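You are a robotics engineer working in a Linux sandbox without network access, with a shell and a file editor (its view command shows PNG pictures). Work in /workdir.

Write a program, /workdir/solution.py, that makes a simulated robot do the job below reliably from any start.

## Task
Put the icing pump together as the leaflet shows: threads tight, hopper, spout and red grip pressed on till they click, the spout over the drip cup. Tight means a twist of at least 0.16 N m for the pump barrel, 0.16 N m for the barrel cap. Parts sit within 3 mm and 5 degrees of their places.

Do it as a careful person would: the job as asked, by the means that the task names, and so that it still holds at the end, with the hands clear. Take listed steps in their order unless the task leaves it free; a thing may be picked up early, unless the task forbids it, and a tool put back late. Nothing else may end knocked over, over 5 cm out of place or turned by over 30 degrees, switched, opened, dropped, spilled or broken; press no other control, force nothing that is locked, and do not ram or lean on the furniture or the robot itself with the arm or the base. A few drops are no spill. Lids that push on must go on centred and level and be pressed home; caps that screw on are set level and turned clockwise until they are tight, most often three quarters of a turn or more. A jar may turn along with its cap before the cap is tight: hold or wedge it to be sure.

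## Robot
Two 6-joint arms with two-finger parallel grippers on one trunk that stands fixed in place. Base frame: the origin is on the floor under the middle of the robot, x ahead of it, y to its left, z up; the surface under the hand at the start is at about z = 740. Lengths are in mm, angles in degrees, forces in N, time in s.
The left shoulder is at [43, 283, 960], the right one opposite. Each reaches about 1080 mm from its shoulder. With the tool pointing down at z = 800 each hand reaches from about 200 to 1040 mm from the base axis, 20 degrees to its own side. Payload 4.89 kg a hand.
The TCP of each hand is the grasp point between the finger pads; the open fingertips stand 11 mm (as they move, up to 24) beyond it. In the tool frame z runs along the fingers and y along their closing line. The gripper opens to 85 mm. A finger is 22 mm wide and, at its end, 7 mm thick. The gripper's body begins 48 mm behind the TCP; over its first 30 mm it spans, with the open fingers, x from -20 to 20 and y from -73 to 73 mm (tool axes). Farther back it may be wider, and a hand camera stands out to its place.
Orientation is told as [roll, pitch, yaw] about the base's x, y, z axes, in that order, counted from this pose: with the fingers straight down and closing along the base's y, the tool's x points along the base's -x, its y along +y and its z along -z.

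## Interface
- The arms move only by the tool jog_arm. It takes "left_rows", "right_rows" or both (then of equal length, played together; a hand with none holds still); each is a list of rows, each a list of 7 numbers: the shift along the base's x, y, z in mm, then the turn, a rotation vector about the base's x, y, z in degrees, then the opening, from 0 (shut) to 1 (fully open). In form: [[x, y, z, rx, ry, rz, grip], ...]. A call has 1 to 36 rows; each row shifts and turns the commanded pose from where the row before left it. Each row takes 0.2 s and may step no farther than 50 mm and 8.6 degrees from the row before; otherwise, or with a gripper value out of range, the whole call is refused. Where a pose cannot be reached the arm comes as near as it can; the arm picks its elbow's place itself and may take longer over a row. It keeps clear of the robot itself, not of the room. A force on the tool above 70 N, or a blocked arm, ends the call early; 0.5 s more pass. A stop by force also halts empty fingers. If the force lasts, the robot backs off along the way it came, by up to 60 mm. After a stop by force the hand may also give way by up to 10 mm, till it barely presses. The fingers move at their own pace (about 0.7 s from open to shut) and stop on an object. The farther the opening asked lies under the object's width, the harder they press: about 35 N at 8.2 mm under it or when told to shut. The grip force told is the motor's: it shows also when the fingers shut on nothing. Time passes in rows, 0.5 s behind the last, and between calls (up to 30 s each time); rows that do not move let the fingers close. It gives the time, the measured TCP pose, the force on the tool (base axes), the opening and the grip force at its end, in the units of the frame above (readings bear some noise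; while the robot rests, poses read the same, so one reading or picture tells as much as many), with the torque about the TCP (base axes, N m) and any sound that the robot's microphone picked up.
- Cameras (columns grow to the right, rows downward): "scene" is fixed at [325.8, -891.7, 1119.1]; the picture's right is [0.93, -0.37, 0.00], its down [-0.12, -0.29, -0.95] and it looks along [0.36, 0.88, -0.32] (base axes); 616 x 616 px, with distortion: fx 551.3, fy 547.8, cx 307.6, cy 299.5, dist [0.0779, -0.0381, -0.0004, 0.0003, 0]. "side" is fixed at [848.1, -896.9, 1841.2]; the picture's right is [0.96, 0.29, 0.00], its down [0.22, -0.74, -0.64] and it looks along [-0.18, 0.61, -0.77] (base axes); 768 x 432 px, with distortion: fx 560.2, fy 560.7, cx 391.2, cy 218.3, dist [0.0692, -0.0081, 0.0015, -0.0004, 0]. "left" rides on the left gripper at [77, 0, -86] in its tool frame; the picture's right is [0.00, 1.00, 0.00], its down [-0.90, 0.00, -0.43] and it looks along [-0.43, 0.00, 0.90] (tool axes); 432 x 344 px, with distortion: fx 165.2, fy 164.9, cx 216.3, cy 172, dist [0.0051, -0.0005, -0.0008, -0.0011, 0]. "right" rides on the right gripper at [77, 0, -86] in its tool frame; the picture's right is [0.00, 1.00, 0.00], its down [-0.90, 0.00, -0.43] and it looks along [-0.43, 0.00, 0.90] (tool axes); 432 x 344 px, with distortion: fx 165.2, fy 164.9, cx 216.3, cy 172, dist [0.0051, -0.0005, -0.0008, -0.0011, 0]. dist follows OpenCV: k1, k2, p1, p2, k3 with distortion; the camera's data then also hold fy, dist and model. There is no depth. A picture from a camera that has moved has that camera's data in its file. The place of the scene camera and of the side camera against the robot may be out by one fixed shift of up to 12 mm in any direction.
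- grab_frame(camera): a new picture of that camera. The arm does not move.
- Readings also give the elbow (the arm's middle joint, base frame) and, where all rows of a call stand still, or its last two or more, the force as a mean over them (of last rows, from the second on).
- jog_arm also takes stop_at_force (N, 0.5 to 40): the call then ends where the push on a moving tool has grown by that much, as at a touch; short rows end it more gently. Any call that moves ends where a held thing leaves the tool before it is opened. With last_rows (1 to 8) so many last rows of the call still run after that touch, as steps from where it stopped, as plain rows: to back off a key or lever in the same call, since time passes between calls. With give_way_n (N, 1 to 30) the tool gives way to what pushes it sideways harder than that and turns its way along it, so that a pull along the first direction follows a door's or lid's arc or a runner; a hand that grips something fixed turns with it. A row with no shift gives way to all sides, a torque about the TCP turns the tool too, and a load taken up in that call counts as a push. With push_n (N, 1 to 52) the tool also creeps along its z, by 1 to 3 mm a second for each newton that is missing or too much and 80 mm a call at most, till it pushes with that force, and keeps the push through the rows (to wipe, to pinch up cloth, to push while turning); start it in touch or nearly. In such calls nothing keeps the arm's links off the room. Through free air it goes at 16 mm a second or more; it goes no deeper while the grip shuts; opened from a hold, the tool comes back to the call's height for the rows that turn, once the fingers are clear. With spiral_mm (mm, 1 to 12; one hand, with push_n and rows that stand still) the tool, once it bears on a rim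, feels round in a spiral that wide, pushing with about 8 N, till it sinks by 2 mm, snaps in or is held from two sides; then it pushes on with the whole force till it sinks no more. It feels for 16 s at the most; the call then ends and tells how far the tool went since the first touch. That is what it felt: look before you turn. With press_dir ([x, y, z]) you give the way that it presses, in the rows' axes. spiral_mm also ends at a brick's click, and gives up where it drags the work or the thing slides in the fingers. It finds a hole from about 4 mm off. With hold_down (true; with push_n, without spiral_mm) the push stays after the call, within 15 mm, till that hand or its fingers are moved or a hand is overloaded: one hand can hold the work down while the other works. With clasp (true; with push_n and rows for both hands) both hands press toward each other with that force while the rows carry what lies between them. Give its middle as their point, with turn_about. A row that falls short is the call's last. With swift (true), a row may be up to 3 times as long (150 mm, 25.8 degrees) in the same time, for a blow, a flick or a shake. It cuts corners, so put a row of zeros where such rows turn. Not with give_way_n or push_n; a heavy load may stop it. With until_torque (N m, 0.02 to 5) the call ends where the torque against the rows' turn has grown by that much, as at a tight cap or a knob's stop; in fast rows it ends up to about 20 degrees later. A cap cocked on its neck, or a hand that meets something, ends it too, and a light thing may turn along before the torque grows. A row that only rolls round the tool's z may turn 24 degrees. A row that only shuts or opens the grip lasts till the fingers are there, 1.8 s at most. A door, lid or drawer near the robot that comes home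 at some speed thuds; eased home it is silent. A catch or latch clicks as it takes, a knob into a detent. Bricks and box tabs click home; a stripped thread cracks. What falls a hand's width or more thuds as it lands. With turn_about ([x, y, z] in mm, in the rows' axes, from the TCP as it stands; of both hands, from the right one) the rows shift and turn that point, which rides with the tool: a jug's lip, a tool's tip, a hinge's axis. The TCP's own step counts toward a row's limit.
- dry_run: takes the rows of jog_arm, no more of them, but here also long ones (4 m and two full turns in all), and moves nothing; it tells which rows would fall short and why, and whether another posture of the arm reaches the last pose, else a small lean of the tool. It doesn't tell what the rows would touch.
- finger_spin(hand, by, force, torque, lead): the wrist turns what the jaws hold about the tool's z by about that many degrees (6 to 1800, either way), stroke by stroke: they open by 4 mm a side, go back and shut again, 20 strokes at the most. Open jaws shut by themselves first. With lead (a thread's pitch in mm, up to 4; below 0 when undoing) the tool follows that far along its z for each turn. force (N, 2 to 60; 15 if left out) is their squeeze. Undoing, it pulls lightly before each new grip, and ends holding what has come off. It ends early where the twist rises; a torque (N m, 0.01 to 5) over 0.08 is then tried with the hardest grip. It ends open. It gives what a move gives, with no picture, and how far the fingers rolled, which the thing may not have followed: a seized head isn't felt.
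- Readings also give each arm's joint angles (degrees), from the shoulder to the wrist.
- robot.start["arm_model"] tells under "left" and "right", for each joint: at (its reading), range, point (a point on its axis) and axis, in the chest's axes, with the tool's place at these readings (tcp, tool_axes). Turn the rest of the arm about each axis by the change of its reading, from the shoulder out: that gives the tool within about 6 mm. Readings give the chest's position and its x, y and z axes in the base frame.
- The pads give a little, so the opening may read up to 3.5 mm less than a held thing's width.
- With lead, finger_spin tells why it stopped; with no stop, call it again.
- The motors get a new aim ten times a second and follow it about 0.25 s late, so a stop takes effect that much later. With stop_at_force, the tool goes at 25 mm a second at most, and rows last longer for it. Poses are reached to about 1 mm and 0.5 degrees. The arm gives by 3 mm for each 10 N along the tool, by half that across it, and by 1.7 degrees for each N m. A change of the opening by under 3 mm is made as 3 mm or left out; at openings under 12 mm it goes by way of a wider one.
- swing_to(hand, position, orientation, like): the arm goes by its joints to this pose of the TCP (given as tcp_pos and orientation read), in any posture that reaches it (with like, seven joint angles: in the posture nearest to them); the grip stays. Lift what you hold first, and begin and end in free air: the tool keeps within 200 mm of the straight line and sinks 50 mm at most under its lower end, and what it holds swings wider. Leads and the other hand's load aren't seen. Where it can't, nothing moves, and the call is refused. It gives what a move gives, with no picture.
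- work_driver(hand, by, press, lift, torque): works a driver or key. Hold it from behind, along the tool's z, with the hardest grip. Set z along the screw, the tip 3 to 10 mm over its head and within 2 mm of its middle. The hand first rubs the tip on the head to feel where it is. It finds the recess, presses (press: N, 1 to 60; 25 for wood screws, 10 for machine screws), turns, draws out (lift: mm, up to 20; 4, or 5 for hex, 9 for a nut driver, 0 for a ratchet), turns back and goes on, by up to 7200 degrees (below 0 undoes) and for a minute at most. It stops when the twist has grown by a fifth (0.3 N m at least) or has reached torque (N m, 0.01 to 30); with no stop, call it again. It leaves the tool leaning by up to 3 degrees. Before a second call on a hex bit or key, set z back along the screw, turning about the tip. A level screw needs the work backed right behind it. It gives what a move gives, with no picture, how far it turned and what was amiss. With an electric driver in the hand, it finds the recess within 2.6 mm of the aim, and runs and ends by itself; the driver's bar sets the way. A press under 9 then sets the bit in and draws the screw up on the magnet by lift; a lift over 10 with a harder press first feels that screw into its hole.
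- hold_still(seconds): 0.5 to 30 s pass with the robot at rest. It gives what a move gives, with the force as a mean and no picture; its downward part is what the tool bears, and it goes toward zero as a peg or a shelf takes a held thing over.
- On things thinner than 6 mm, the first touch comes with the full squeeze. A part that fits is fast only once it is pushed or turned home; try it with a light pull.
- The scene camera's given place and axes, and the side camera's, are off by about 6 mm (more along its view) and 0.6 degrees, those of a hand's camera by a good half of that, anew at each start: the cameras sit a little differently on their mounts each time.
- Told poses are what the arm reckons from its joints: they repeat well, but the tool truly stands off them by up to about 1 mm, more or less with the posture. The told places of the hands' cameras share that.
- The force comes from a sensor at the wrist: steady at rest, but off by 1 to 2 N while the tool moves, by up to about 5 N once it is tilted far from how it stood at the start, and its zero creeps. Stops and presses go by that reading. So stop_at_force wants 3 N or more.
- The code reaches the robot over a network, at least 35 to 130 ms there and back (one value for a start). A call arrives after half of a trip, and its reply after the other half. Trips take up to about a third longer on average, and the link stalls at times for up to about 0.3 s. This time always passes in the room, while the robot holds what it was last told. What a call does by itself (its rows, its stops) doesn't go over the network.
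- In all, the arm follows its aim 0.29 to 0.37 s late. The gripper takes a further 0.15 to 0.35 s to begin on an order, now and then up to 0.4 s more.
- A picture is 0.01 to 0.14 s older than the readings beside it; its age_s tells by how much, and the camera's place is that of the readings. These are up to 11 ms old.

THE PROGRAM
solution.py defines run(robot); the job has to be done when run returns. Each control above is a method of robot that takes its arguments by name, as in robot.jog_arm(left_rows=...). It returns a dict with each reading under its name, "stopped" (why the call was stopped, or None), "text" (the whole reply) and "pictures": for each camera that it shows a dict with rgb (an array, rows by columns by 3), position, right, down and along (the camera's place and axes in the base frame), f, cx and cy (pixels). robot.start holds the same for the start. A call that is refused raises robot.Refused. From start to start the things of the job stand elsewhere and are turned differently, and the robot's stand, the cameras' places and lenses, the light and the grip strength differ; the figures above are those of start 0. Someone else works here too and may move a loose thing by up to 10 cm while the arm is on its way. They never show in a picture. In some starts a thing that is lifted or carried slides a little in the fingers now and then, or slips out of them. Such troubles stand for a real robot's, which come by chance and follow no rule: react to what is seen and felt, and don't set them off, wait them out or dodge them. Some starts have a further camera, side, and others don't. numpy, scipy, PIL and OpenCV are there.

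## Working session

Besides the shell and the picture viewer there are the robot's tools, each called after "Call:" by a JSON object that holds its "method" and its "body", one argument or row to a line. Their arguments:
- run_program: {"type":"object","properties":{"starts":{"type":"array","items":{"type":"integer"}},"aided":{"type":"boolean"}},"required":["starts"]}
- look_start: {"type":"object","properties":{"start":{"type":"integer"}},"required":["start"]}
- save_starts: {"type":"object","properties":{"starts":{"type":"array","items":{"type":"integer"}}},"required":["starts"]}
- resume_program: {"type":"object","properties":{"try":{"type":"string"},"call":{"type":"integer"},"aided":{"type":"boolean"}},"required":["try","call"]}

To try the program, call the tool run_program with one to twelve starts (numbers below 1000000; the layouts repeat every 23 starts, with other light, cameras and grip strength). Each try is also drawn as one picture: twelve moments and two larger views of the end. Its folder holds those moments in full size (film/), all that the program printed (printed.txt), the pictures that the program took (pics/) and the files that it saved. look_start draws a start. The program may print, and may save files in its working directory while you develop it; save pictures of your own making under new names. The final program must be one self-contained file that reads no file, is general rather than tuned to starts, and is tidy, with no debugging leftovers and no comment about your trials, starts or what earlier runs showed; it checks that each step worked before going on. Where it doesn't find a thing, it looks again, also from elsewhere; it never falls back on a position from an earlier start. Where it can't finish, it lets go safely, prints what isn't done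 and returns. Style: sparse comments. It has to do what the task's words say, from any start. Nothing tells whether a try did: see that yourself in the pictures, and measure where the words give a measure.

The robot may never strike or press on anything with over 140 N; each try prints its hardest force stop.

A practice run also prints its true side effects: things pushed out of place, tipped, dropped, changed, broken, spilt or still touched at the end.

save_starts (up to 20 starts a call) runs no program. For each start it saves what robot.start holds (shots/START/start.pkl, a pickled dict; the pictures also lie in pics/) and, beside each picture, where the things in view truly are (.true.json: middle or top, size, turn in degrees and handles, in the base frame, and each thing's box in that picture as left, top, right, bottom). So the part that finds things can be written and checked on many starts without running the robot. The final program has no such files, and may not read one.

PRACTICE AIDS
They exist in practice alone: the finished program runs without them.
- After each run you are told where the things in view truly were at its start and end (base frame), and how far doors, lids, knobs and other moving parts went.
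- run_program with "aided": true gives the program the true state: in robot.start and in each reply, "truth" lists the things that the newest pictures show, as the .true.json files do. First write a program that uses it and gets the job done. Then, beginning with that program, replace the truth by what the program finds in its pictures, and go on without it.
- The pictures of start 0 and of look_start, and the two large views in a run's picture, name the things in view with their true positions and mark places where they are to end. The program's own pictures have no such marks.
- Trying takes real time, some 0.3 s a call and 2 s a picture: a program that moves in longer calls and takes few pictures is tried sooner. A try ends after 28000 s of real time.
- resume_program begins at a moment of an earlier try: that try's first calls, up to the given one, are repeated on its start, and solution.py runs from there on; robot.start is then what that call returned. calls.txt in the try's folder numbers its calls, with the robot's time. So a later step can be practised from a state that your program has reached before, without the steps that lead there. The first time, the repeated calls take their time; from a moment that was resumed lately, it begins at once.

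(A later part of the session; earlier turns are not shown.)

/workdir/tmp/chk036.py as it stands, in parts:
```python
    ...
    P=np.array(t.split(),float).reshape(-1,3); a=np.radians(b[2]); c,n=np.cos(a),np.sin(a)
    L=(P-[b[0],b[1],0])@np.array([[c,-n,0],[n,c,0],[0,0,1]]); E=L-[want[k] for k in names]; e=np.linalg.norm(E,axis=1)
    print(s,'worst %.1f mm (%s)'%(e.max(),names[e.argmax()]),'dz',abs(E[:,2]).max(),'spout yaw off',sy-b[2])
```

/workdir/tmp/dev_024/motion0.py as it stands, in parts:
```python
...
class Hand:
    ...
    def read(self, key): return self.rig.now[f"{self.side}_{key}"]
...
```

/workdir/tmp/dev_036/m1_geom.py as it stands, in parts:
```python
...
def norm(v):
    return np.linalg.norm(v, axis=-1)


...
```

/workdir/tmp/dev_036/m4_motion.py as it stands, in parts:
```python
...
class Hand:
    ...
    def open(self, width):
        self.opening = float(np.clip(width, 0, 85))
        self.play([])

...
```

View /workdir/runs/036_start608/film.png

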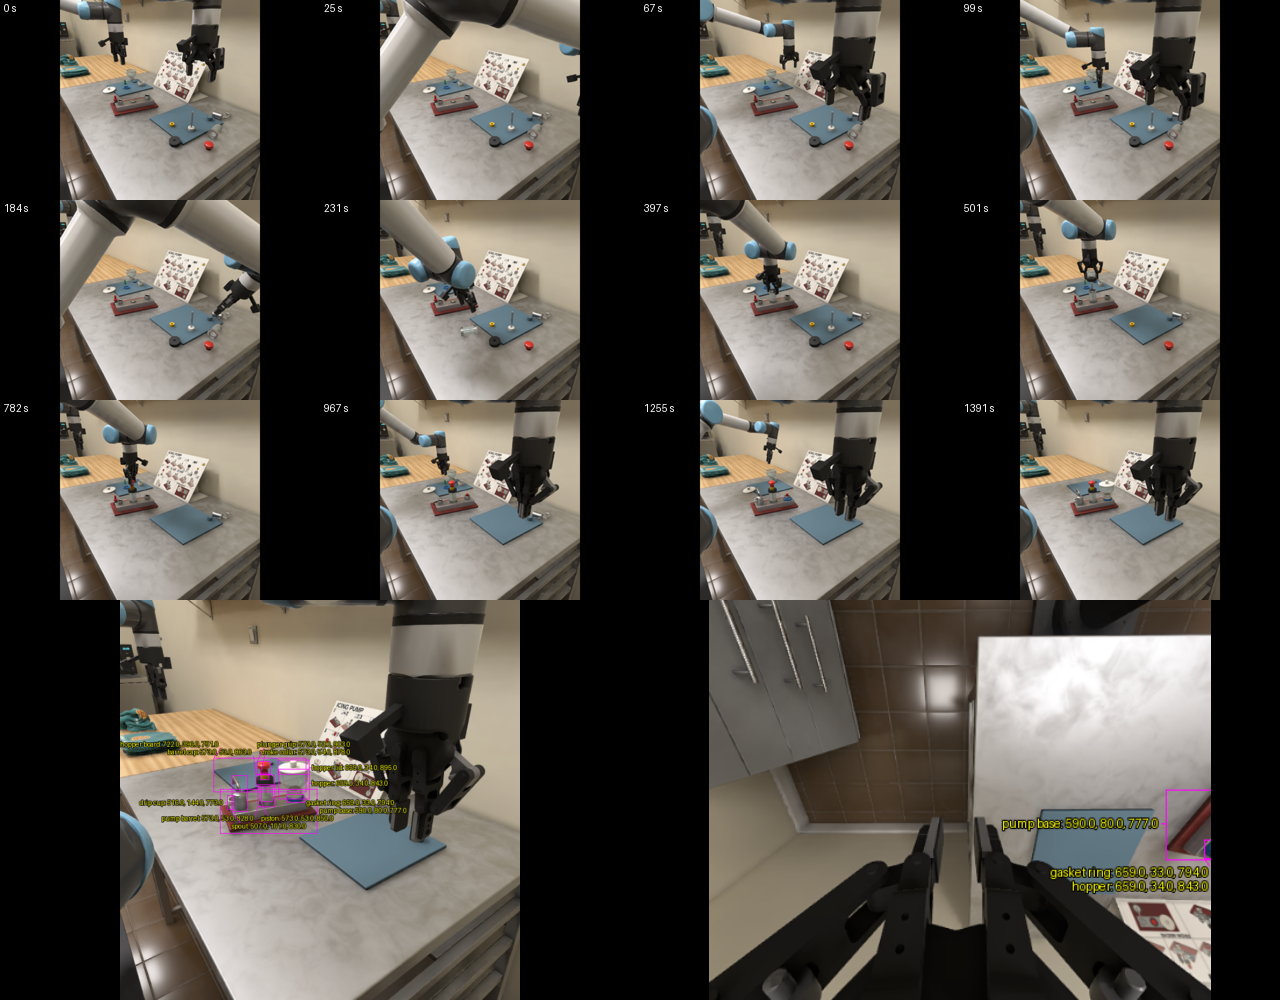

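Call:
{"method": "run_program", "body": {
  "starts": [610,611,612,613,614,615,616,617,618,619]
}}

```text
start 610: the program ran to its end; ended at 1280 s after 439 calls; force stops 0; side effects: none; picture: runs/037_start610/film.png
truly, at the start (base frame, mm): pump base middle [704.0, -13.0, 777.0], turned 69.0 degrees; inlet valve middle [545.0, 164.0, 769.0], turned -68.0 degrees; outlet valve middle [616.0, 196.0, 769.0], turned 93.0 degrees; gasket ring middle [624.0, 266.0, 754.0], turned -156.0 degrees; hopper lid middle [569.0, 379.0, 765.0], turned 74.0 degrees; drip cup middle [727.0, 229.0, 765.0], turned -75.0 degrees; piston middle [674.0, -354.0, 800.0], turned 87.0 degrees; stroke collar middle [519.0, -302.0, 751.0], turned -95.0 degrees; hopper middle [724.0, 398.0, 794.0], turned 52.0 degrees; pump barrel middle [848.0, -435.0, 762.0], turned -100.0 degrees; barrel cap middle [573.0, -212.0, 758.0], turned 83.0 degrees; plunger grip middle [781.0, -358.0, 765.0], turned 159.0 degrees; spout middle [734.0, -471.0, 760.0], turned -119.0 degrees; barrel board middle [675.0, -330.0, 756.0], turned -90.0 degrees; hopper board middle [675.0, 290.0, 751.0], turned -90.0 degrees
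truly, at the end (base frame, mm): pump base middle [704.0, -13.0, 777.0], turned 69.0 degrees; inlet valve middle [648.0, -75.0, 809.0], turned 0.0 degrees; outlet valve middle [707.0, 78.0, 809.0], turned 97.0 degrees; gasket ring middle [648.0, -74.0, 794.0], turned -27.0 degrees; hopper lid middle [647.0, -74.0, 895.0], turned 147.0 degrees; drip cup middle [778.0, 50.0, 773.0], turned 158.0 degrees; piston middle [680.0, 7.0, 850.0], turned -41.0 degrees; stroke collar middle [680.0, 7.0, 878.0], turned 11.0 degrees; hopper middle [648.0, -75.0, 843.0], turned 120.0 degrees; pump barrel middle [679.0, 7.0, 828.0], turned -108.0 degrees; barrel cap middle [679.0, 7.0, 863.0], turned 126.0 degrees; plunger grip middle [680.0, 7.0, 903.0], turned 27.0 degrees; spout middle [737.0, 66.0, 830.0], turned 69.0 degrees; barrel board middle [675.0, -330.0, 756.0], turned -90.0 degrees
The pump is assembled.

start 611: the program ran to its end; ended at 1211 s after 430 calls; force stops 0; side effects: none; picture: runs/037_start611/film.png
truly, at the start (base frame, mm): pump base middle [533.0, -22.0, 777.0], turned -83.0 degrees; inlet valve middle [796.0, 244.0, 759.0], turned -56.0 degrees; outlet valve middle [630.0, 168.0, 769.0], turned -104.0 degrees; gasket ring middle [722.0, 189.0, 754.0], turned -61.0 degrees; hopper lid middle [543.0, 290.0, 765.0], turned 98.0 degrees; drip cup middle [716.0, 265.0, 765.0], turned 3.0 degrees; piston middle [688.0, -255.0, 800.0], turned 101.0 degrees; stroke collar middle [525.0, -280.0, 747.0], turned 40.0 degrees; hopper middle [664.0, 366.0, 794.0], turned 13.0 degrees; pump barrel middle [850.0, -271.0, 764.0], turned 7.0 degrees; barrel cap middle [859.0, -372.0, 748.0], turned 105.0 degrees; plunger grip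 middle [583.0, -452.0, 765.0], turned -106.0 degrees; spout middle [687.0, -487.0, 758.0], turned -33.0 degrees; barrel board middle [691.0, -341.0, 756.0], turned -88.0 degrees; hopper board middle [635.0, 284.0, 751.0], turned -86.0 degrees
truly, at the end (base frame, mm): pump base middle [533.0, -22.0, 777.0], turned -83.0 degrees; inlet valve middle [553.0, 59.0, 809.0], turned -138.0 degrees; outlet valve middle [572.0, -104.0, 809.0], turned -14.0 degrees; gasket ring middle [554.0, 59.0, 794.0], turned -98.0 degrees; hopper lid middle [555.0, 59.0, 895.0], turned 13.0 degrees; drip cup middle [497.0, -112.0, 773.0], turned -61.0 degrees; piston middle [564.0, -28.0, 850.0], turned 137.0 degrees; stroke collar middle [564.0, -29.0, 878.0], turned 101.0 degrees; hopper middle [554.0, 59.0, 843.0], turned -72.0 degrees; pump barrel middle [564.0, -29.0, 828.0], turned -99.0 degrees; barrel cap middle [564.0, -29.0, 863.0], turned 123.0 degrees; plunger grip middle [564.0, -28.0, 903.0], turned -164.0 degrees; spout middle [540.0, -107.0, 830.0], turned -83.0 degrees; barrel board middle [691.0, -341.0, 756.0], turned -88.0 degrees; hopper board middle [635.0, 284.0, 751.0], turned -86.0 degrees
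barrel: the fingers met something
The pump is assembled.

start 612: the program ran to its end; ended at 1439 s after 515 calls; force stops 0; side effects: none; picture: runs/037_start612/film.png
truly, at the start (base frame, mm): pump base middle [626.0, 53.0, 777.0], turned -176.0 degrees; inlet valve middle [575.0, 483.0, 769.0], turned 86.0 degrees; outlet valve middle [717.0, 267.0, 769.0], turned -73.0 degrees; gasket ring middle [697.0, 358.0, 754.0], turned -160.0 degrees; hopper lid middle [562.0, 380.0, 762.0], turned -122.0 degrees; drip cup middle [787.0, 274.0, 765.0], turned 101.0 degrees; piston middle [791.0, -232.0, 800.0], turned -26.0 degrees; stroke collar middle [633.0, -230.0, 757.0], turned -90.0 degrees; hopper middle [725.0, 511.0, 794.0], turned 3.0 degrees; pump barrel middle [683.0, -385.0, 761.0], turned -72.0 degrees; barrel cap middle [600.0, -97.0, 755.0], turned -146.0 degrees; plunger grip middle [548.0, -369.0, 755.0], turned 104.0 degrees; spout middle [882.0, -300.0, 757.0], turned 163.0 degrees; barrel board middle [725.0, -230.0, 756.0], turned -90.0 degrees
truly, at the end (base frame, mm): pump base middle [626.0, 53.0, 777.0], turned -176.0 degrees; inlet valve middle [706.0, 29.0, 809.0], turned -26.0 degrees; outlet valve middle [543.0, 17.0, 809.0], turned -24.0 degrees; gasket ring middle [706.0, 29.0, 794.0], turned -28.0 degrees; hopper lid middle [706.0, 30.0, 895.0], turned 77.0 degrees; drip cup middle [538.0, 93.0, 773.0], turned 162.0 degrees; piston middle [618.0, 23.0, 850.0], turned -74.0 degrees; stroke collar middle [618.0, 23.0, 878.0], turned 13.0 degrees; hopper middle [706.0, 29.0, 843.0], turned -131.0 degrees; pump barrel middle [618.0, 23.0, 828.0], turned 119.0 degrees; barrel cap middle [618.0,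 23.0, 863.0], turned 133.0 degrees; plunger grip middle [618.0, 23.0, 903.0], turned -101.0 degrees; spout middle [541.0, 50.0, 830.0], turned -176.0 degrees; hopper board middle [715.0, 385.0, 751.0], turned -87.0 degrees
barrel: the barrel slipped out
grip: the grip slipped out
outlet valve: the outlet valve slipped out
The pump is assembled.

start 613: the program ran to its end; ended at 1238 s after 431 calls; force stops 0; side effects: none; picture: runs/037_start613/film.png
truly, at the start (base frame, mm): pump base middle [612.0, 26.0, 777.0], turned -103.0 degrees; inlet valve middle [503.0, 203.0, 759.0], turned 65.0 degrees; outlet valve middle [738.0, 323.0, 769.0], turned 147.0 degrees; gasket ring middle [650.0, 235.0, 754.0], turned 52.0 degrees; hopper lid middle [495.0, 337.0, 756.0], turned -12.0 degrees; drip cup middle [747.0, 236.0, 765.0], turned 31.0 degrees; piston middle [745.0, -347.0, 800.0], turned -107.0 degrees; stroke collar middle [511.0, -343.0, 751.0], turned -83.0 degrees; hopper middle [622.0, 378.0, 794.0], turned 80.0 degrees; pump barrel middle [846.0, -257.0, 761.0], turned 30.0 degrees; barrel cap middle [750.0, -462.0, 748.0], turned -103.0 degrees; plunger grip middle [921.0, -260.0, 755.0], turned 47.0 degrees; spout middle [825.0, -412.0, 758.0], turned -51.0 degrees; barrel board middle [666.0, -300.0, 756.0], turned -84.0 degrees; hopper board middle [675.0, 340.0, 751.0], turned -90.0 degrees; pump leaflet middle [942.0, 45.0, 873.0], turned -90.0 degrees
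truly, at the end (base frame, mm): pump base middle [612.0, 26.0, 777.0], turned -103.0 degrees; inlet valve middle [660.0, 96.0, 809.0], turned 12.0 degrees; outlet valve middle [623.0, -63.0, 809.0], turned 123.0 degrees; gasket ring middle [659.0, 95.0, 794.0], turned -90.0 degrees; hopper lid middle [659.0, 95.0, 895.0], turned -127.0 degrees; drip cup middle [548.0, -47.0, 773.0], turned -17.0 degrees; piston middle [640.0, 10.0, 850.0], turned -51.0 degrees; stroke collar middle [640.0, 9.0, 878.0], turned 44.0 degrees; hopper middle [660.0, 95.0, 843.0], turned -12.0 degrees; pump barrel middle [639.0, 10.0, 828.0], turned -51.0 degrees; barrel cap middle [639.0, 10.0, 863.0], turned 176.0 degrees; plunger grip middle [640.0, 10.0, 903.0], turned -17.0 degrees; spout middle [591.0, -56.0, 830.0], turned -104.0 degrees; hopper board middle [675.0, 340.0, 751.0], turned -90.0 degrees; barrel board middle [666.0, -300.0, 756.0], turned -84.0 degrees
The pump is assembled.

start 614: the program ran to its end; ended at 1377 s after 489 calls; force stops 0; side effects: none; picture: runs/037_start614/film.png
truly, at the start (base frame, mm): pump base middle [613.0, 11.0, 777.0], turned 29.0 degrees; inlet valve middle [520.0, 287.0, 759.0], turned -67.0 degrees; outlet valve middle [706.0, 240.0, 769.0], turned -154.0 degrees; gasket ring middle [624.0, 309.0, 754.0], turned 85.0 degrees; hopper lid middle [525.0, 416.0, 763.0], turned 90.0 degrees; drip cup middle [760.0, 265.0, 765.0], turned -90.0 degrees; piston middle [703.0, -219.0, 800.0], turned -45.0 degrees; stroke collar middle [512.0, -263.0, 751.0], turned 86.0 degrees; hopper middle [710.0, 439.0, 794.0], turned 83.0 degrees; pump barrel middle [804.0, -379.0, 770.0], turned 87.0 degrees; barrel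 cap middle [519.0, -381.0, 753.0], turned -7.0 degrees; plunger grip middle [791.0, -280.0, 765.0], turned 63.0 degrees; spout middle [625.0, -462.0, 752.0], turned -143.0 degrees; barrel board middle [675.0, -280.0, 756.0], turned -86.0 degrees; hopper board middle [675.0, 340.0, 751.0], turned -90.0 degrees
truly, at the end (base frame, mm): pump base middle [613.0, 11.0, 777.0], turned 29.0 degrees; inlet valve middle [530.0, 1.0, 809.0], turned 160.0 degrees; outlet valve middle [672.0, 79.0, 809.0], turned -136.0 degrees; gasket ring middle [530.0, 0.0, 794.0], turned 82.0 degrees; hopper lid middle [530.0, -1.0, 895.0], turned 130.0 degrees; drip cup middle [709.0, 12.0, 773.0], turned -41.0 degrees; piston middle [606.0, 42.0, 850.0], turned 118.0 degrees; stroke collar middle [607.0, 42.0, 878.0], turned 50.0 degrees; hopper middle [530.0, 0.0, 843.0], turned 109.0 degrees; pump barrel middle [607.0, 42.0, 828.0], turned 150.0 degrees; barrel cap middle [607.0, 42.0, 863.0], turned 54.0 degrees; plunger grip middle [606.0, 42.0, 903.0], turned 92.0 degrees; spout middle [687.0, 49.0, 830.0], turned 26.0 degrees; hopper board middle [675.0, 340.0, 751.0], turned -90.0 degrees
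barrel: the barrel slipped out
hopper: the left hand did not get where it was sent
The pump is assembled.

start 615: the program ran to its end; ended at 1178 s after 415 calls; force stops 0; side effects: none; picture: runs/037_start615/film.png
truly, at the start (base frame, mm): pump base middle [602.0, 25.0, 777.0], turned 46.0 degrees; inlet valve middle [568.0, 445.0, 769.0], turned 175.0 degrees; outlet valve middle [619.0, 223.0, 769.0], turned -142.0 degrees; gasket ring middle [641.0, 367.0, 754.0], turned 99.0 degrees; hopper lid middle [490.0, 363.0, 755.0], turned 178.0 degrees; drip cup middle [686.0, 218.0, 765.0], turned 169.0 degrees; piston middle [672.0, -283.0, 800.0], turned -166.0 degrees; stroke collar middle [518.0, -331.0, 751.0], turned 85.0 degrees; hopper middle [720.0, 458.0, 794.0], turned 96.0 degrees; pump barrel middle [765.0, -212.0, 787.0], turned -88.0 degrees; barrel cap middle [513.0, -189.0, 753.0], turned -54.0 degrees; plunger grip middle [554.0, -420.0, 765.0], turned -10.0 degrees; spout middle [820.0, -306.0, 757.0], turned -149.0 degrees; barrel board middle [677.0, -290.0, 756.0], turned -88.0 degrees; hopper board middle [677.0, 336.0, 751.0], turned -92.0 degrees
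truly, at the end (base frame, mm): pump base middle [602.0, 25.0, 777.0], turned 46.0 degrees; inlet valve middle [526.0, -11.0, 809.0], turned -54.0 degrees; outlet valve middle [639.0, 107.0, 809.0], turned -167.0 degrees; gasket ring middle [526.0, -10.0, 794.0], turned 46.0 degrees; hopper lid middle [526.0, -10.0, 895.0], turned -130.0 degrees; drip cup middle [694.0, 55.0, 773.0], turned -145.0 degrees; piston middle [588.0, 53.0, 850.0], turned -120.0 degrees; stroke collar middle [587.0, 53.0, 878.0], turned 64.0 degrees; hopper middle [526.0, -10.0, 843.0], turned 141.0 degrees; pump barrel middle [587.0, 53.0, 828.0], turned -38.0 degrees; barrel cap middle [587.0, 53.0, 863.0], turned -58.0 degrees; plunger grip middle [588.0, 53.0, 903.0], turned 157.0 degrees; spout middle [662.0, 85.0, 830.0], turned 46.0 degrees; hopper board middle [677.0, 336.0, 751.0], turned -92.0 degrees
The pump is assembled.

start 616: the program ran to its end; ended at 1415 s after 531 calls; force stops 0; side effects: none; picture: runs/037_start616/film.png
truly, at the start (base frame, mm): pump base middle [723.0, 72.0, 777.0], turned -79.0 degrees; inlet valve middle [535.0, 275.0, 750.0], turned -95.0 degrees; outlet valve middle [658.0, 273.0, 769.0], turned -96.0 degrees; gasket ring middle [673.0, 362.0, 754.0], turned 43.0 degrees; hopper lid middle [537.0, 404.0, 755.0], turned 115.0 degrees; drip cup middle [787.0, 262.0, 765.0], turned 79.0 degrees; piston middle [726.0, -283.0, 800.0], turned -5.0 degrees; stroke collar middle [618.0, -290.0, 757.0], turned -106.0 degrees; hopper middle [671.0, 489.0, 794.0], turned 82.0 degrees; pump barrel middle [816.0, -197.0, 772.0], turned 166.0 degrees; barrel cap middle [546.0, -97.0, 748.0], turned 105.0 degrees; plunger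 grip middle [657.0, -429.0, 755.0], turned 9.0 degrees; spout middle [915.0, -340.0, 752.0], turned -66.0 degrees; barrel board middle [725.0, -230.0, 756.0], turned -90.0 degrees; hopper board middle [725.0, 390.0, 751.0], turned -90.0 degrees
truly, at the end (base frame, mm): pump base middle [723.0, 72.0, 777.0], turned -79.0 degrees; outlet valve middle [768.0, -6.0, 809.0], turned 20.0 degrees; gasket ring middle [737.0, 154.0, 794.0], turned -67.0 degrees; hopper lid middle [737.0, 154.0, 895.0], turned 48.0 degrees; drip cup middle [693.0, -20.0, 773.0], turned 103.0 degrees; piston middle [753.0, 68.0, 850.0], turned 43.0 degrees; stroke collar middle [754.0, 68.0, 878.0], turned -36.0 degrees; hopper middle [737.0, 154.0, 843.0], turned -1.0 degrees; pump barrel middle [754.0, 68.0, 828.0], turned -15.0 degrees; barrel cap middle [754.0, 68.0, 863.0], turned -108.0 degrees; plunger grip middle [753.0, 68.0, 903.0], turned -102.0 degrees; spout middle [737.0, -12.0, 830.0], turned -79.0 degrees; hopper board middle [725.0, 390.0, 751.0], turned -90.0 degrees
barrel: the barrel slipped out
The pump is assembled.

start 617: the program ran to its end; ended at 1324 s after 474 calls; force stops 0; side effects: none; picture: runs/037_start617/film.png
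truly, at the start (base frame, mm): pump base middle [692.0, 44.0, 777.0], turned -110.0 degrees; inlet valve middle [840.0, 522.0, 759.0], turned 36.0 degrees; outlet valve middle [837.0, 350.0, 769.0], turned 24.0 degrees; gasket ring middle [748.0, 292.0, 754.0], turned -50.0 degrees; hopper lid middle [587.0, 388.0, 760.0], turned 82.0 degrees; drip cup middle [851.0, 300.0, 765.0], turned -88.0 degrees; piston middle [770.0, -189.0, 800.0], turned -84.0 degrees; stroke collar middle [633.0, -338.0, 757.0], turned -32.0 degrees; hopper middle [836.0, 434.0, 794.0], turned -88.0 degrees; pump barrel middle [894.0, -281.0, 762.0], turned 89.0 degrees; barrel cap middle [628.0, -166.0, 758.0], turned -26.0 degrees; plunger grip middle [888.0, -392.0, 755.0], turned -100.0 degrees; spout middle [825.0, -424.0, 757.0], turned 86.0 degrees; barrel board middle [726.0, -294.0, 756.0], turned -98.0 degrees; hopper board middle [763.0, 372.0, 751.0], turned -88.0 degrees
truly, at the end (base frame, mm): pump base middle [692.0, 44.0, 777.0], turned -110.0 degrees; inlet valve middle [747.0, 106.0, 809.0], turned -83.0 degrees; outlet valve middle [690.0, -46.0, 809.0], turned 159.0 degrees; gasket ring middle [748.0, 107.0, 794.0], turned -16.0 degrees; hopper lid middle [747.0, 106.0, 895.0], turned -25.0 degrees; drip cup middle [619.0, -20.0, 773.0], turned -155.0 degrees; piston middle [717.0, 25.0, 850.0], turned -179.0 degrees; stroke collar middle [717.0, 24.0, 878.0], turned -139.0 degrees; hopper middle [747.0, 106.0, 843.0], turned 162.0 degrees; pump barrel middle [717.0, 24.0, 828.0], turned -105.0 degrees; barrel cap middle [717.0, 24.0, 863.0], turned -110.0 degrees; plunger grip middle [717.0, 25.0, 903.0], turned 116.0 degrees; spout middle [660.0, -35.0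, 830.0], turned -111.0 degrees
barrel: it has moved
spout: it has moved
spout: it has moved
The pump is assembled.

start 618: the program ran to its end; ended at 1398 s after 497 calls; force stops 0; side effects: none; picture: runs/037_start618/film.png
truly, at the start (base frame, mm): pump base middle [619.0, -40.0, 777.0], turned -19.0 degrees; inlet valve middle [612.0, 144.0, 759.0], turned -151.0 degrees; outlet valve middle [648.0, 239.0, 769.0], turned -124.0 degrees; gasket ring middle [715.0, 275.0, 754.0], turned -90.0 degrees; hopper lid middle [609.0, 315.0, 765.0], turned -3.0 degrees; drip cup middle [789.0, 220.0, 765.0], turned 147.0 degrees; piston middle [729.0, -292.0, 800.0], turned -156.0 degrees; stroke collar middle [564.0, -299.0, 747.0], turned -155.0 degrees; hopper middle [800.0, 350.0, 794.0], turned -90.0 degrees; pump barrel middle [590.0, -492.0, 762.0], turned -47.0 degrees; barrel cap middle [631.0, -279.0, 758.0], turned -94.0 degrees; plunger grip middle [672.0, -525.0, 755.0], turned 68.0 degrees; spout middle [906.0, -308.0, 757.0], turned -16.0 degrees; barrel board middle [725.0, -330.0, 756.0], turned -90.0 degrees; hopper board middle [725.0, 290.0, 751.0], turned -90.0 degrees
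truly, at the end (base frame, mm): pump base middle [619.0, -40.0, 777.0], turned -19.0 degrees; inlet valve middle [554.0, 13.0, 809.0], turned -147.0 degrees; outlet valve middle [709.0, -39.0, 809.0], turned 146.0 degrees; gasket ring middle [554.0, 13.0, 794.0], turned 29.0 degrees; hopper lid middle [554.0, 13.0, 895.0], turned -22.0 degrees; drip cup middle [685.0, -110.0, 773.0], turned -32.0 degrees; piston middle [639.0, -15.0, 850.0], turned -33.0 degrees; stroke collar middle [639.0, -15.0, 878.0], turned 163.0 degrees; hopper middle [555.0, 13.0, 843.0], turned -108.0 degrees; pump barrel middle [638.0, -15.0, 828.0], turned -117.0 degrees; barrel cap middle [638.0, -15.0, 863.0], turned 126.0 degrees; plunger grip middle [639.0, -15.0, 903.0], turned 2.0 degrees; spout middle [699.0, -70.0, 830.0], turned -19.0 degrees
grip: the grip missed
The pump is assembled.

start 619: the program ran to its end; ended at 1469 s after 545 calls; force stops 0; side effects: none; picture: runs/037_start619/film.png
truly, at the start (base frame, mm): pump base middle [732.0, -64.0, 777.0], turned 9.0 degrees; inlet valve middle [932.0, 214.0, 759.0], turned 81.0 degrees; outlet valve middle [714.0, 212.0, 769.0], turned -143.0 degrees; gasket ring middle [730.0, 118.0, 754.0], turned -51.0 degrees; hopper lid middle [622.0, 239.0, 763.0], turned 64.0 degrees; drip cup middle [824.0, 122.0, 765.0], turned 21.0 degrees; piston middle [735.0, -285.0, 800.0], turned -74.0 degrees; stroke collar middle [596.0, -419.0, 751.0], turned -94.0 degrees; hopper middle [762.0, 337.0, 794.0], turned 36.0 degrees; pump barrel middle [933.0, -516.0, 761.0], turned -18.0 degrees; barrel cap middle [873.0, -370.0, 758.0], turned -127.0 degrees; plunger grip middle [994.0, -376.0, 755.0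], turned -64.0 degrees; spout middle [863.0, -573.0, 752.0], turned -76.0 degrees; hopper board middle [775.0, 240.0, 751.0], turned -90.0 degrees; barrel board middle [754.0, -391.0, 756.0], turned -86.0 degrees
truly, at the end (base frame, mm): pump base middle [732.0, -64.0, 777.0], turned 9.0 degrees; inlet valve middle [650.0, -46.0, 809.0], turned -37.0 degrees; outlet valve middle [811.0, -20.0, 809.0], turned -159.0 degrees; gasket ring middle [650.0, -47.0, 794.0], turned -45.0 degrees; hopper lid middle [651.0, -46.0, 895.0], turned 39.0 degrees; drip cup middle [824.0, -97.0, 773.0], turned 111.0 degrees; piston middle [737.0, -32.0, 850.0], turned -93.0 degrees; stroke collar middle [737.0, -33.0, 878.0], turned 170.0 degrees; hopper middle [650.0, -47.0, 843.0], turned 48.0 degrees; pump barrel middle [737.0, -33.0, 828.0], turned 72.0 degrees; barrel cap middle [737.0, -33.0, 863.0], turned -125.0 degrees; plunger grip middle [737.0, -32.0, 903.0], turned 26.0 degrees; spout middle [815.0, -53.0, 830.0], turned 7.0 degrees
grip: it has moved
grip: the grip slipped out
The pump is assembled.
```

```bash
cd /workdir; python - <<'E'
s=open('tmp/chk036.py').read(); a=s.index('R={'); b=s.index('for s,')
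R='''R={610:((704,-13,69),69,'648 -75 809 707 78 809 648 -74 794 647 -74 895 778 50 773 680 7 850 680 7 878 648 -75 843 679 7 828 679 7 863 680 7 903 737 66 830'),
611:((533,-22,-83),-83,'553 59 809 572 -104 809 554 59 794 555 59 895 497 -112 773 564 -28 850 564 -29 878 554 59 843 564 -29 828 564 -29 863 564 -28 903 540 -107 830'),
612:((626,53,-176),-176,'706 29 809 543 17 809 706 29 794 706 30 895 538 93 773 618 23 850 618 23 878 706 29 843 618 23 828 618 23 863 618 23 903 541 50 830'),
613:((612,26,-103),-104,'660 96 809 623 -63 809 659 95 794 659 95 895 548 -47 773 640 10 850 640 9 878 660 95 843 639 10 828 639 10 863 640 10 903 591 -56 830'),
614:((613,11,29),26,'530 1 809 672 79 809 530 0 794 530 -1 895 709 12 773 606 42 850 607 42 878 530 0 843 607 42 828 607 42 863 606 42 903 687 49 830'),
615:((602,25,46),46,'526 -11 809 639 107 809 526 -10 794 526 -10 895 694 55 773 588 53 850 587 53 878 526 -10 843 587 53 828 587 53 863 588 53 903 662 85 830'),
616:((723,72,-79),-79,'nan nan nan 768 -6 809 737 154 794 737 154 895 693 -20 773 753 68 850 754 68 878 737 154 843 754 68 828 754 68 863 753 68 903 737 -12 830'),
617:((692,44,-110),-111,'747 106 809 690 -46 809 748 107 794 747 106 895 619 -20 773 717 25 850 717 24 878 747 106 843 717 24 828 717 24 863 717 25 903 660 -35 830'),
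618:((619,-40,-19),-19,'554 13 809 709 -39 809 554 13 794 554 13 895 685 -110 773 639 -15 850 639 -15 878 555 13 843 638 -15 828 638 -15 863 639 -15 903 699 -70 830'),
619:((732,-64,9),7,'650 -46 809 811 -20 809 650 -47 794 651 -46 895 824 -97 773 737 -32 850 737 -33 878 650 -47 843 737 -33 828 737 -33 863 737 -32 903 815 -53 830')}
'''
exec(s[:a]+R+s[b:].replace('e=np.linalg.norm(E,axis=1)','E=np.nan_to_num(E); e=np.linalg.norm(E,axis=1)'))
E
ls runs/037_start616/pics | grep png | tail -32 | tr '\n' ' '; cat dev/mont.py
```

```text
610 worst 1.5 mm (lid) dz 0.0 spout yaw off 0
611 worst 1.7 mm (lid) dz 0.0 spout yaw off 0
612 worst 1.5 mm (lid) dz 0.0 spout yaw off 0
613 worst 1.4 mm (inlet) dz 0.0 spout yaw off -1
614 worst 1.9 mm (spout) dz 0.0 spout yaw off -3
615 worst 1.0 mm (spout) dz 0.0 spout yaw off 0
616 worst 1.4 mm (piston) dz 0.0 spout yaw off 0
617 worst 1.1 mm (ring) dz 0.0 spout yaw off -1
618 worst 1.3 mm (cup) dz 0.0 spout yaw off 0
619 worst 1.4 mm (spout) dz 0.0 spout yaw off -2
457_left.png 464_left.png 469_left.png 473_right.png 475_right.png 477_right.png 479_right.png 481_right.png 483_right.png 487_right.png 494_right.png 500_right.png 502_right.png 504_right.png 507_right.png 514_right.png 524_left.png 526_left.png 528_left.png 530_left.png 532_left.png 534_left.png 537_left.png 544_left.png 558_left.png 560_left.png 562_left.png 565_left.png 571_left.png 579_left.png 581_left.png 583_left.png import sys
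from PIL import Image, ImageDraw
import os
def mont(files, out, cols=3, scale=1.0, crop=None):
    ims=[Image.open(f).convert('RGB') for f in files]
    if crop: ims=[i.crop(crop) for i in ims]
    ims=[i.resize((int(i.width*scale),int(i.height*scale)),Image.BICUBIC) for i in ims]
    w=max(i.width for i in ims); h=max(i.height for i in ims)
    rows=(len(ims)+cols-1)//cols
    W=Image.new('RGB',(w*cols,h*rows))
    for k,i in enumerate(ims):
        ImageDraw.Draw(i).text((2,2),os.path.basename(files[k]),fill=(255,0,255))
        W.paste(i,(w*(k%cols),h*(k//cols)))
    W.save(out)
if __name__=='__main__':
    out=sys.argv[1]; cols=int(sys.argv[2]); scale=float(sys.argv[3]); fs=sys.argv[4:]; crop=None
    if fs[0].startswith('crop='): crop=tuple(map(int,fs[0][5:].split(','))); fs=fs[1:]
    mont(fs,out,cols,scale,crop)
```

View /workdir/runs/037_start616/film.png

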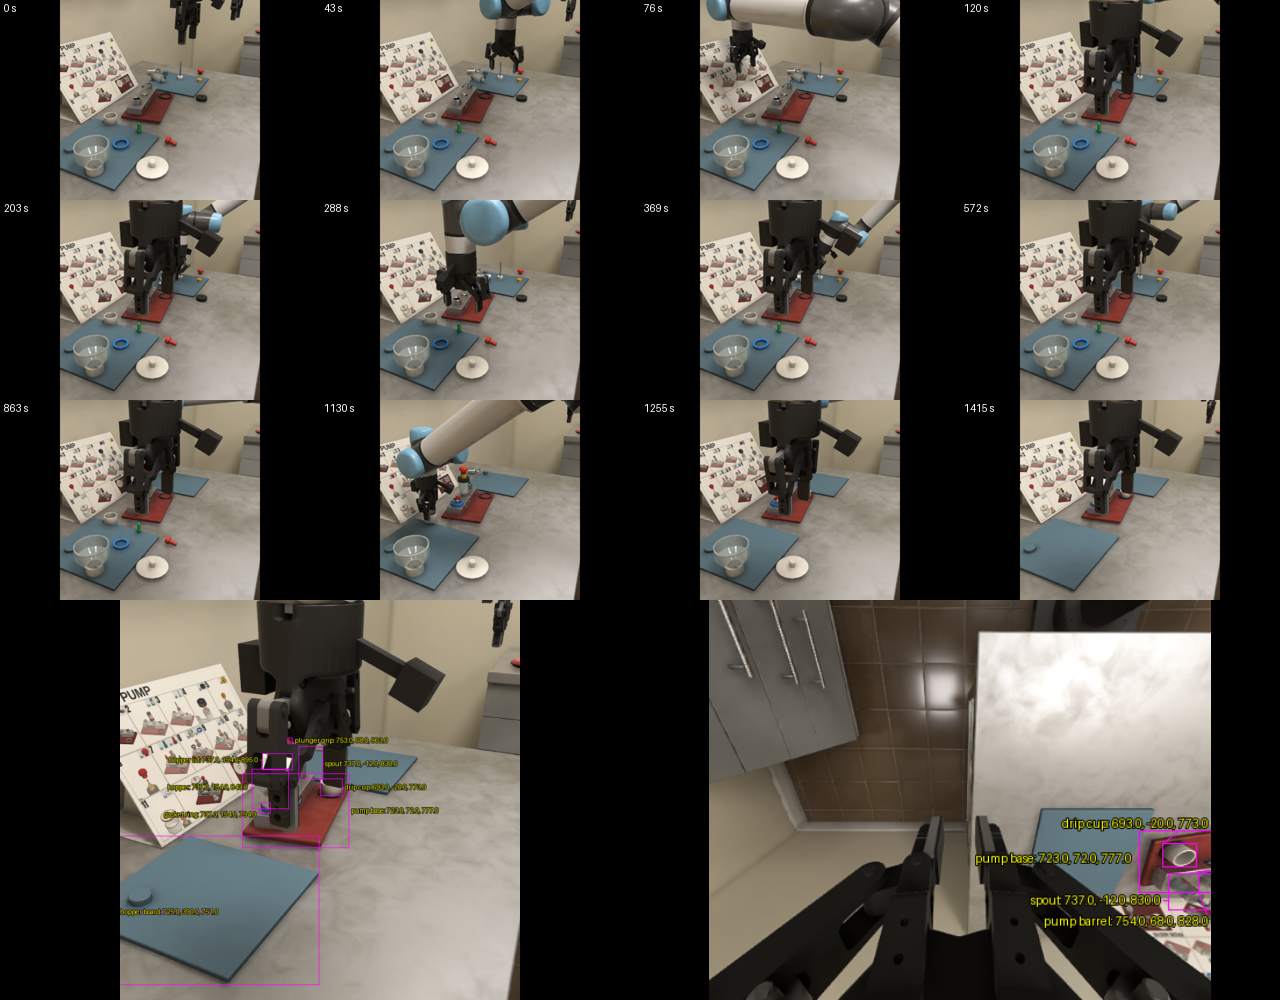

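```bash
cd /workdir; P=runs/037_start616/pics; python dev/mont.py tmp/m.png 3 1.3 $P/457_left.png $P/544_left.png $P/571_left.png $P/579_left.png $P/581_left.png $P/583_left.png
```

```text
(no output)
```

View /workdir/tmp/m.png

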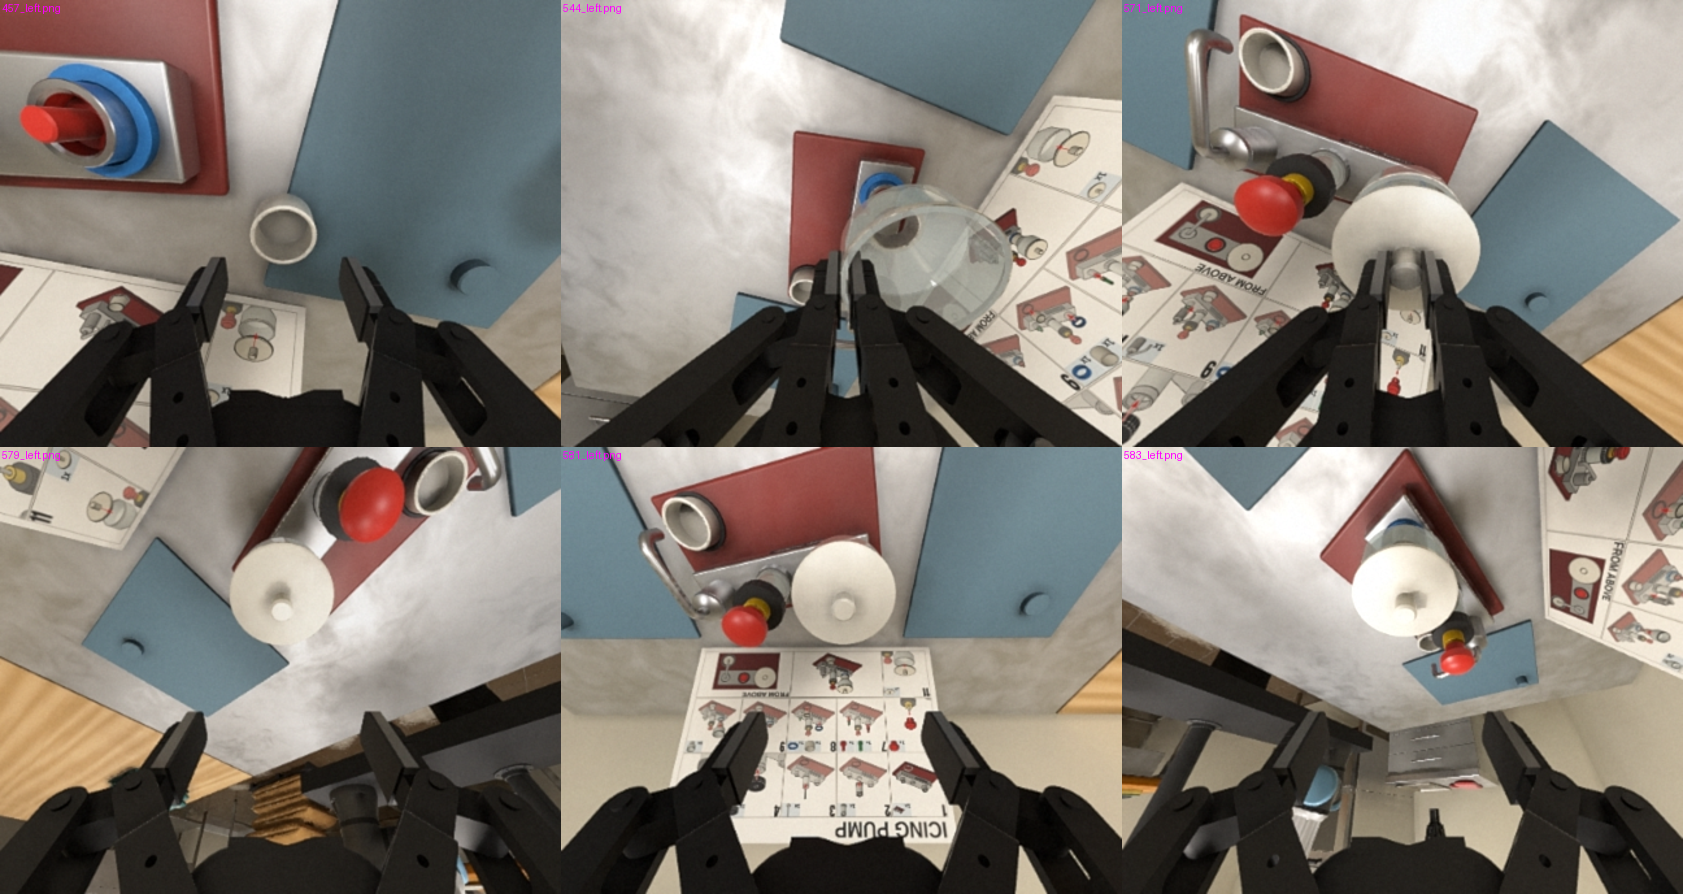

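```bash
cd /workdir; cat runs/02[3-7]*/dbg.txt runs/034*/dbg.txt | grep " spun " | sed -E 's/^ *\[[^]]*\] spun //; s/ -?[0-9.]+ -?[0-9.]+ -?[0-9.]+$//' | sort | uniq -c; md5sum solution.py
```

```text
     45 None
      3 the jaws are shut, and hold nothing
     58 the twist at the wrist rose to the torque asked for
fdcc8cd8cf13200abef4473739999d0d  solution.py
```

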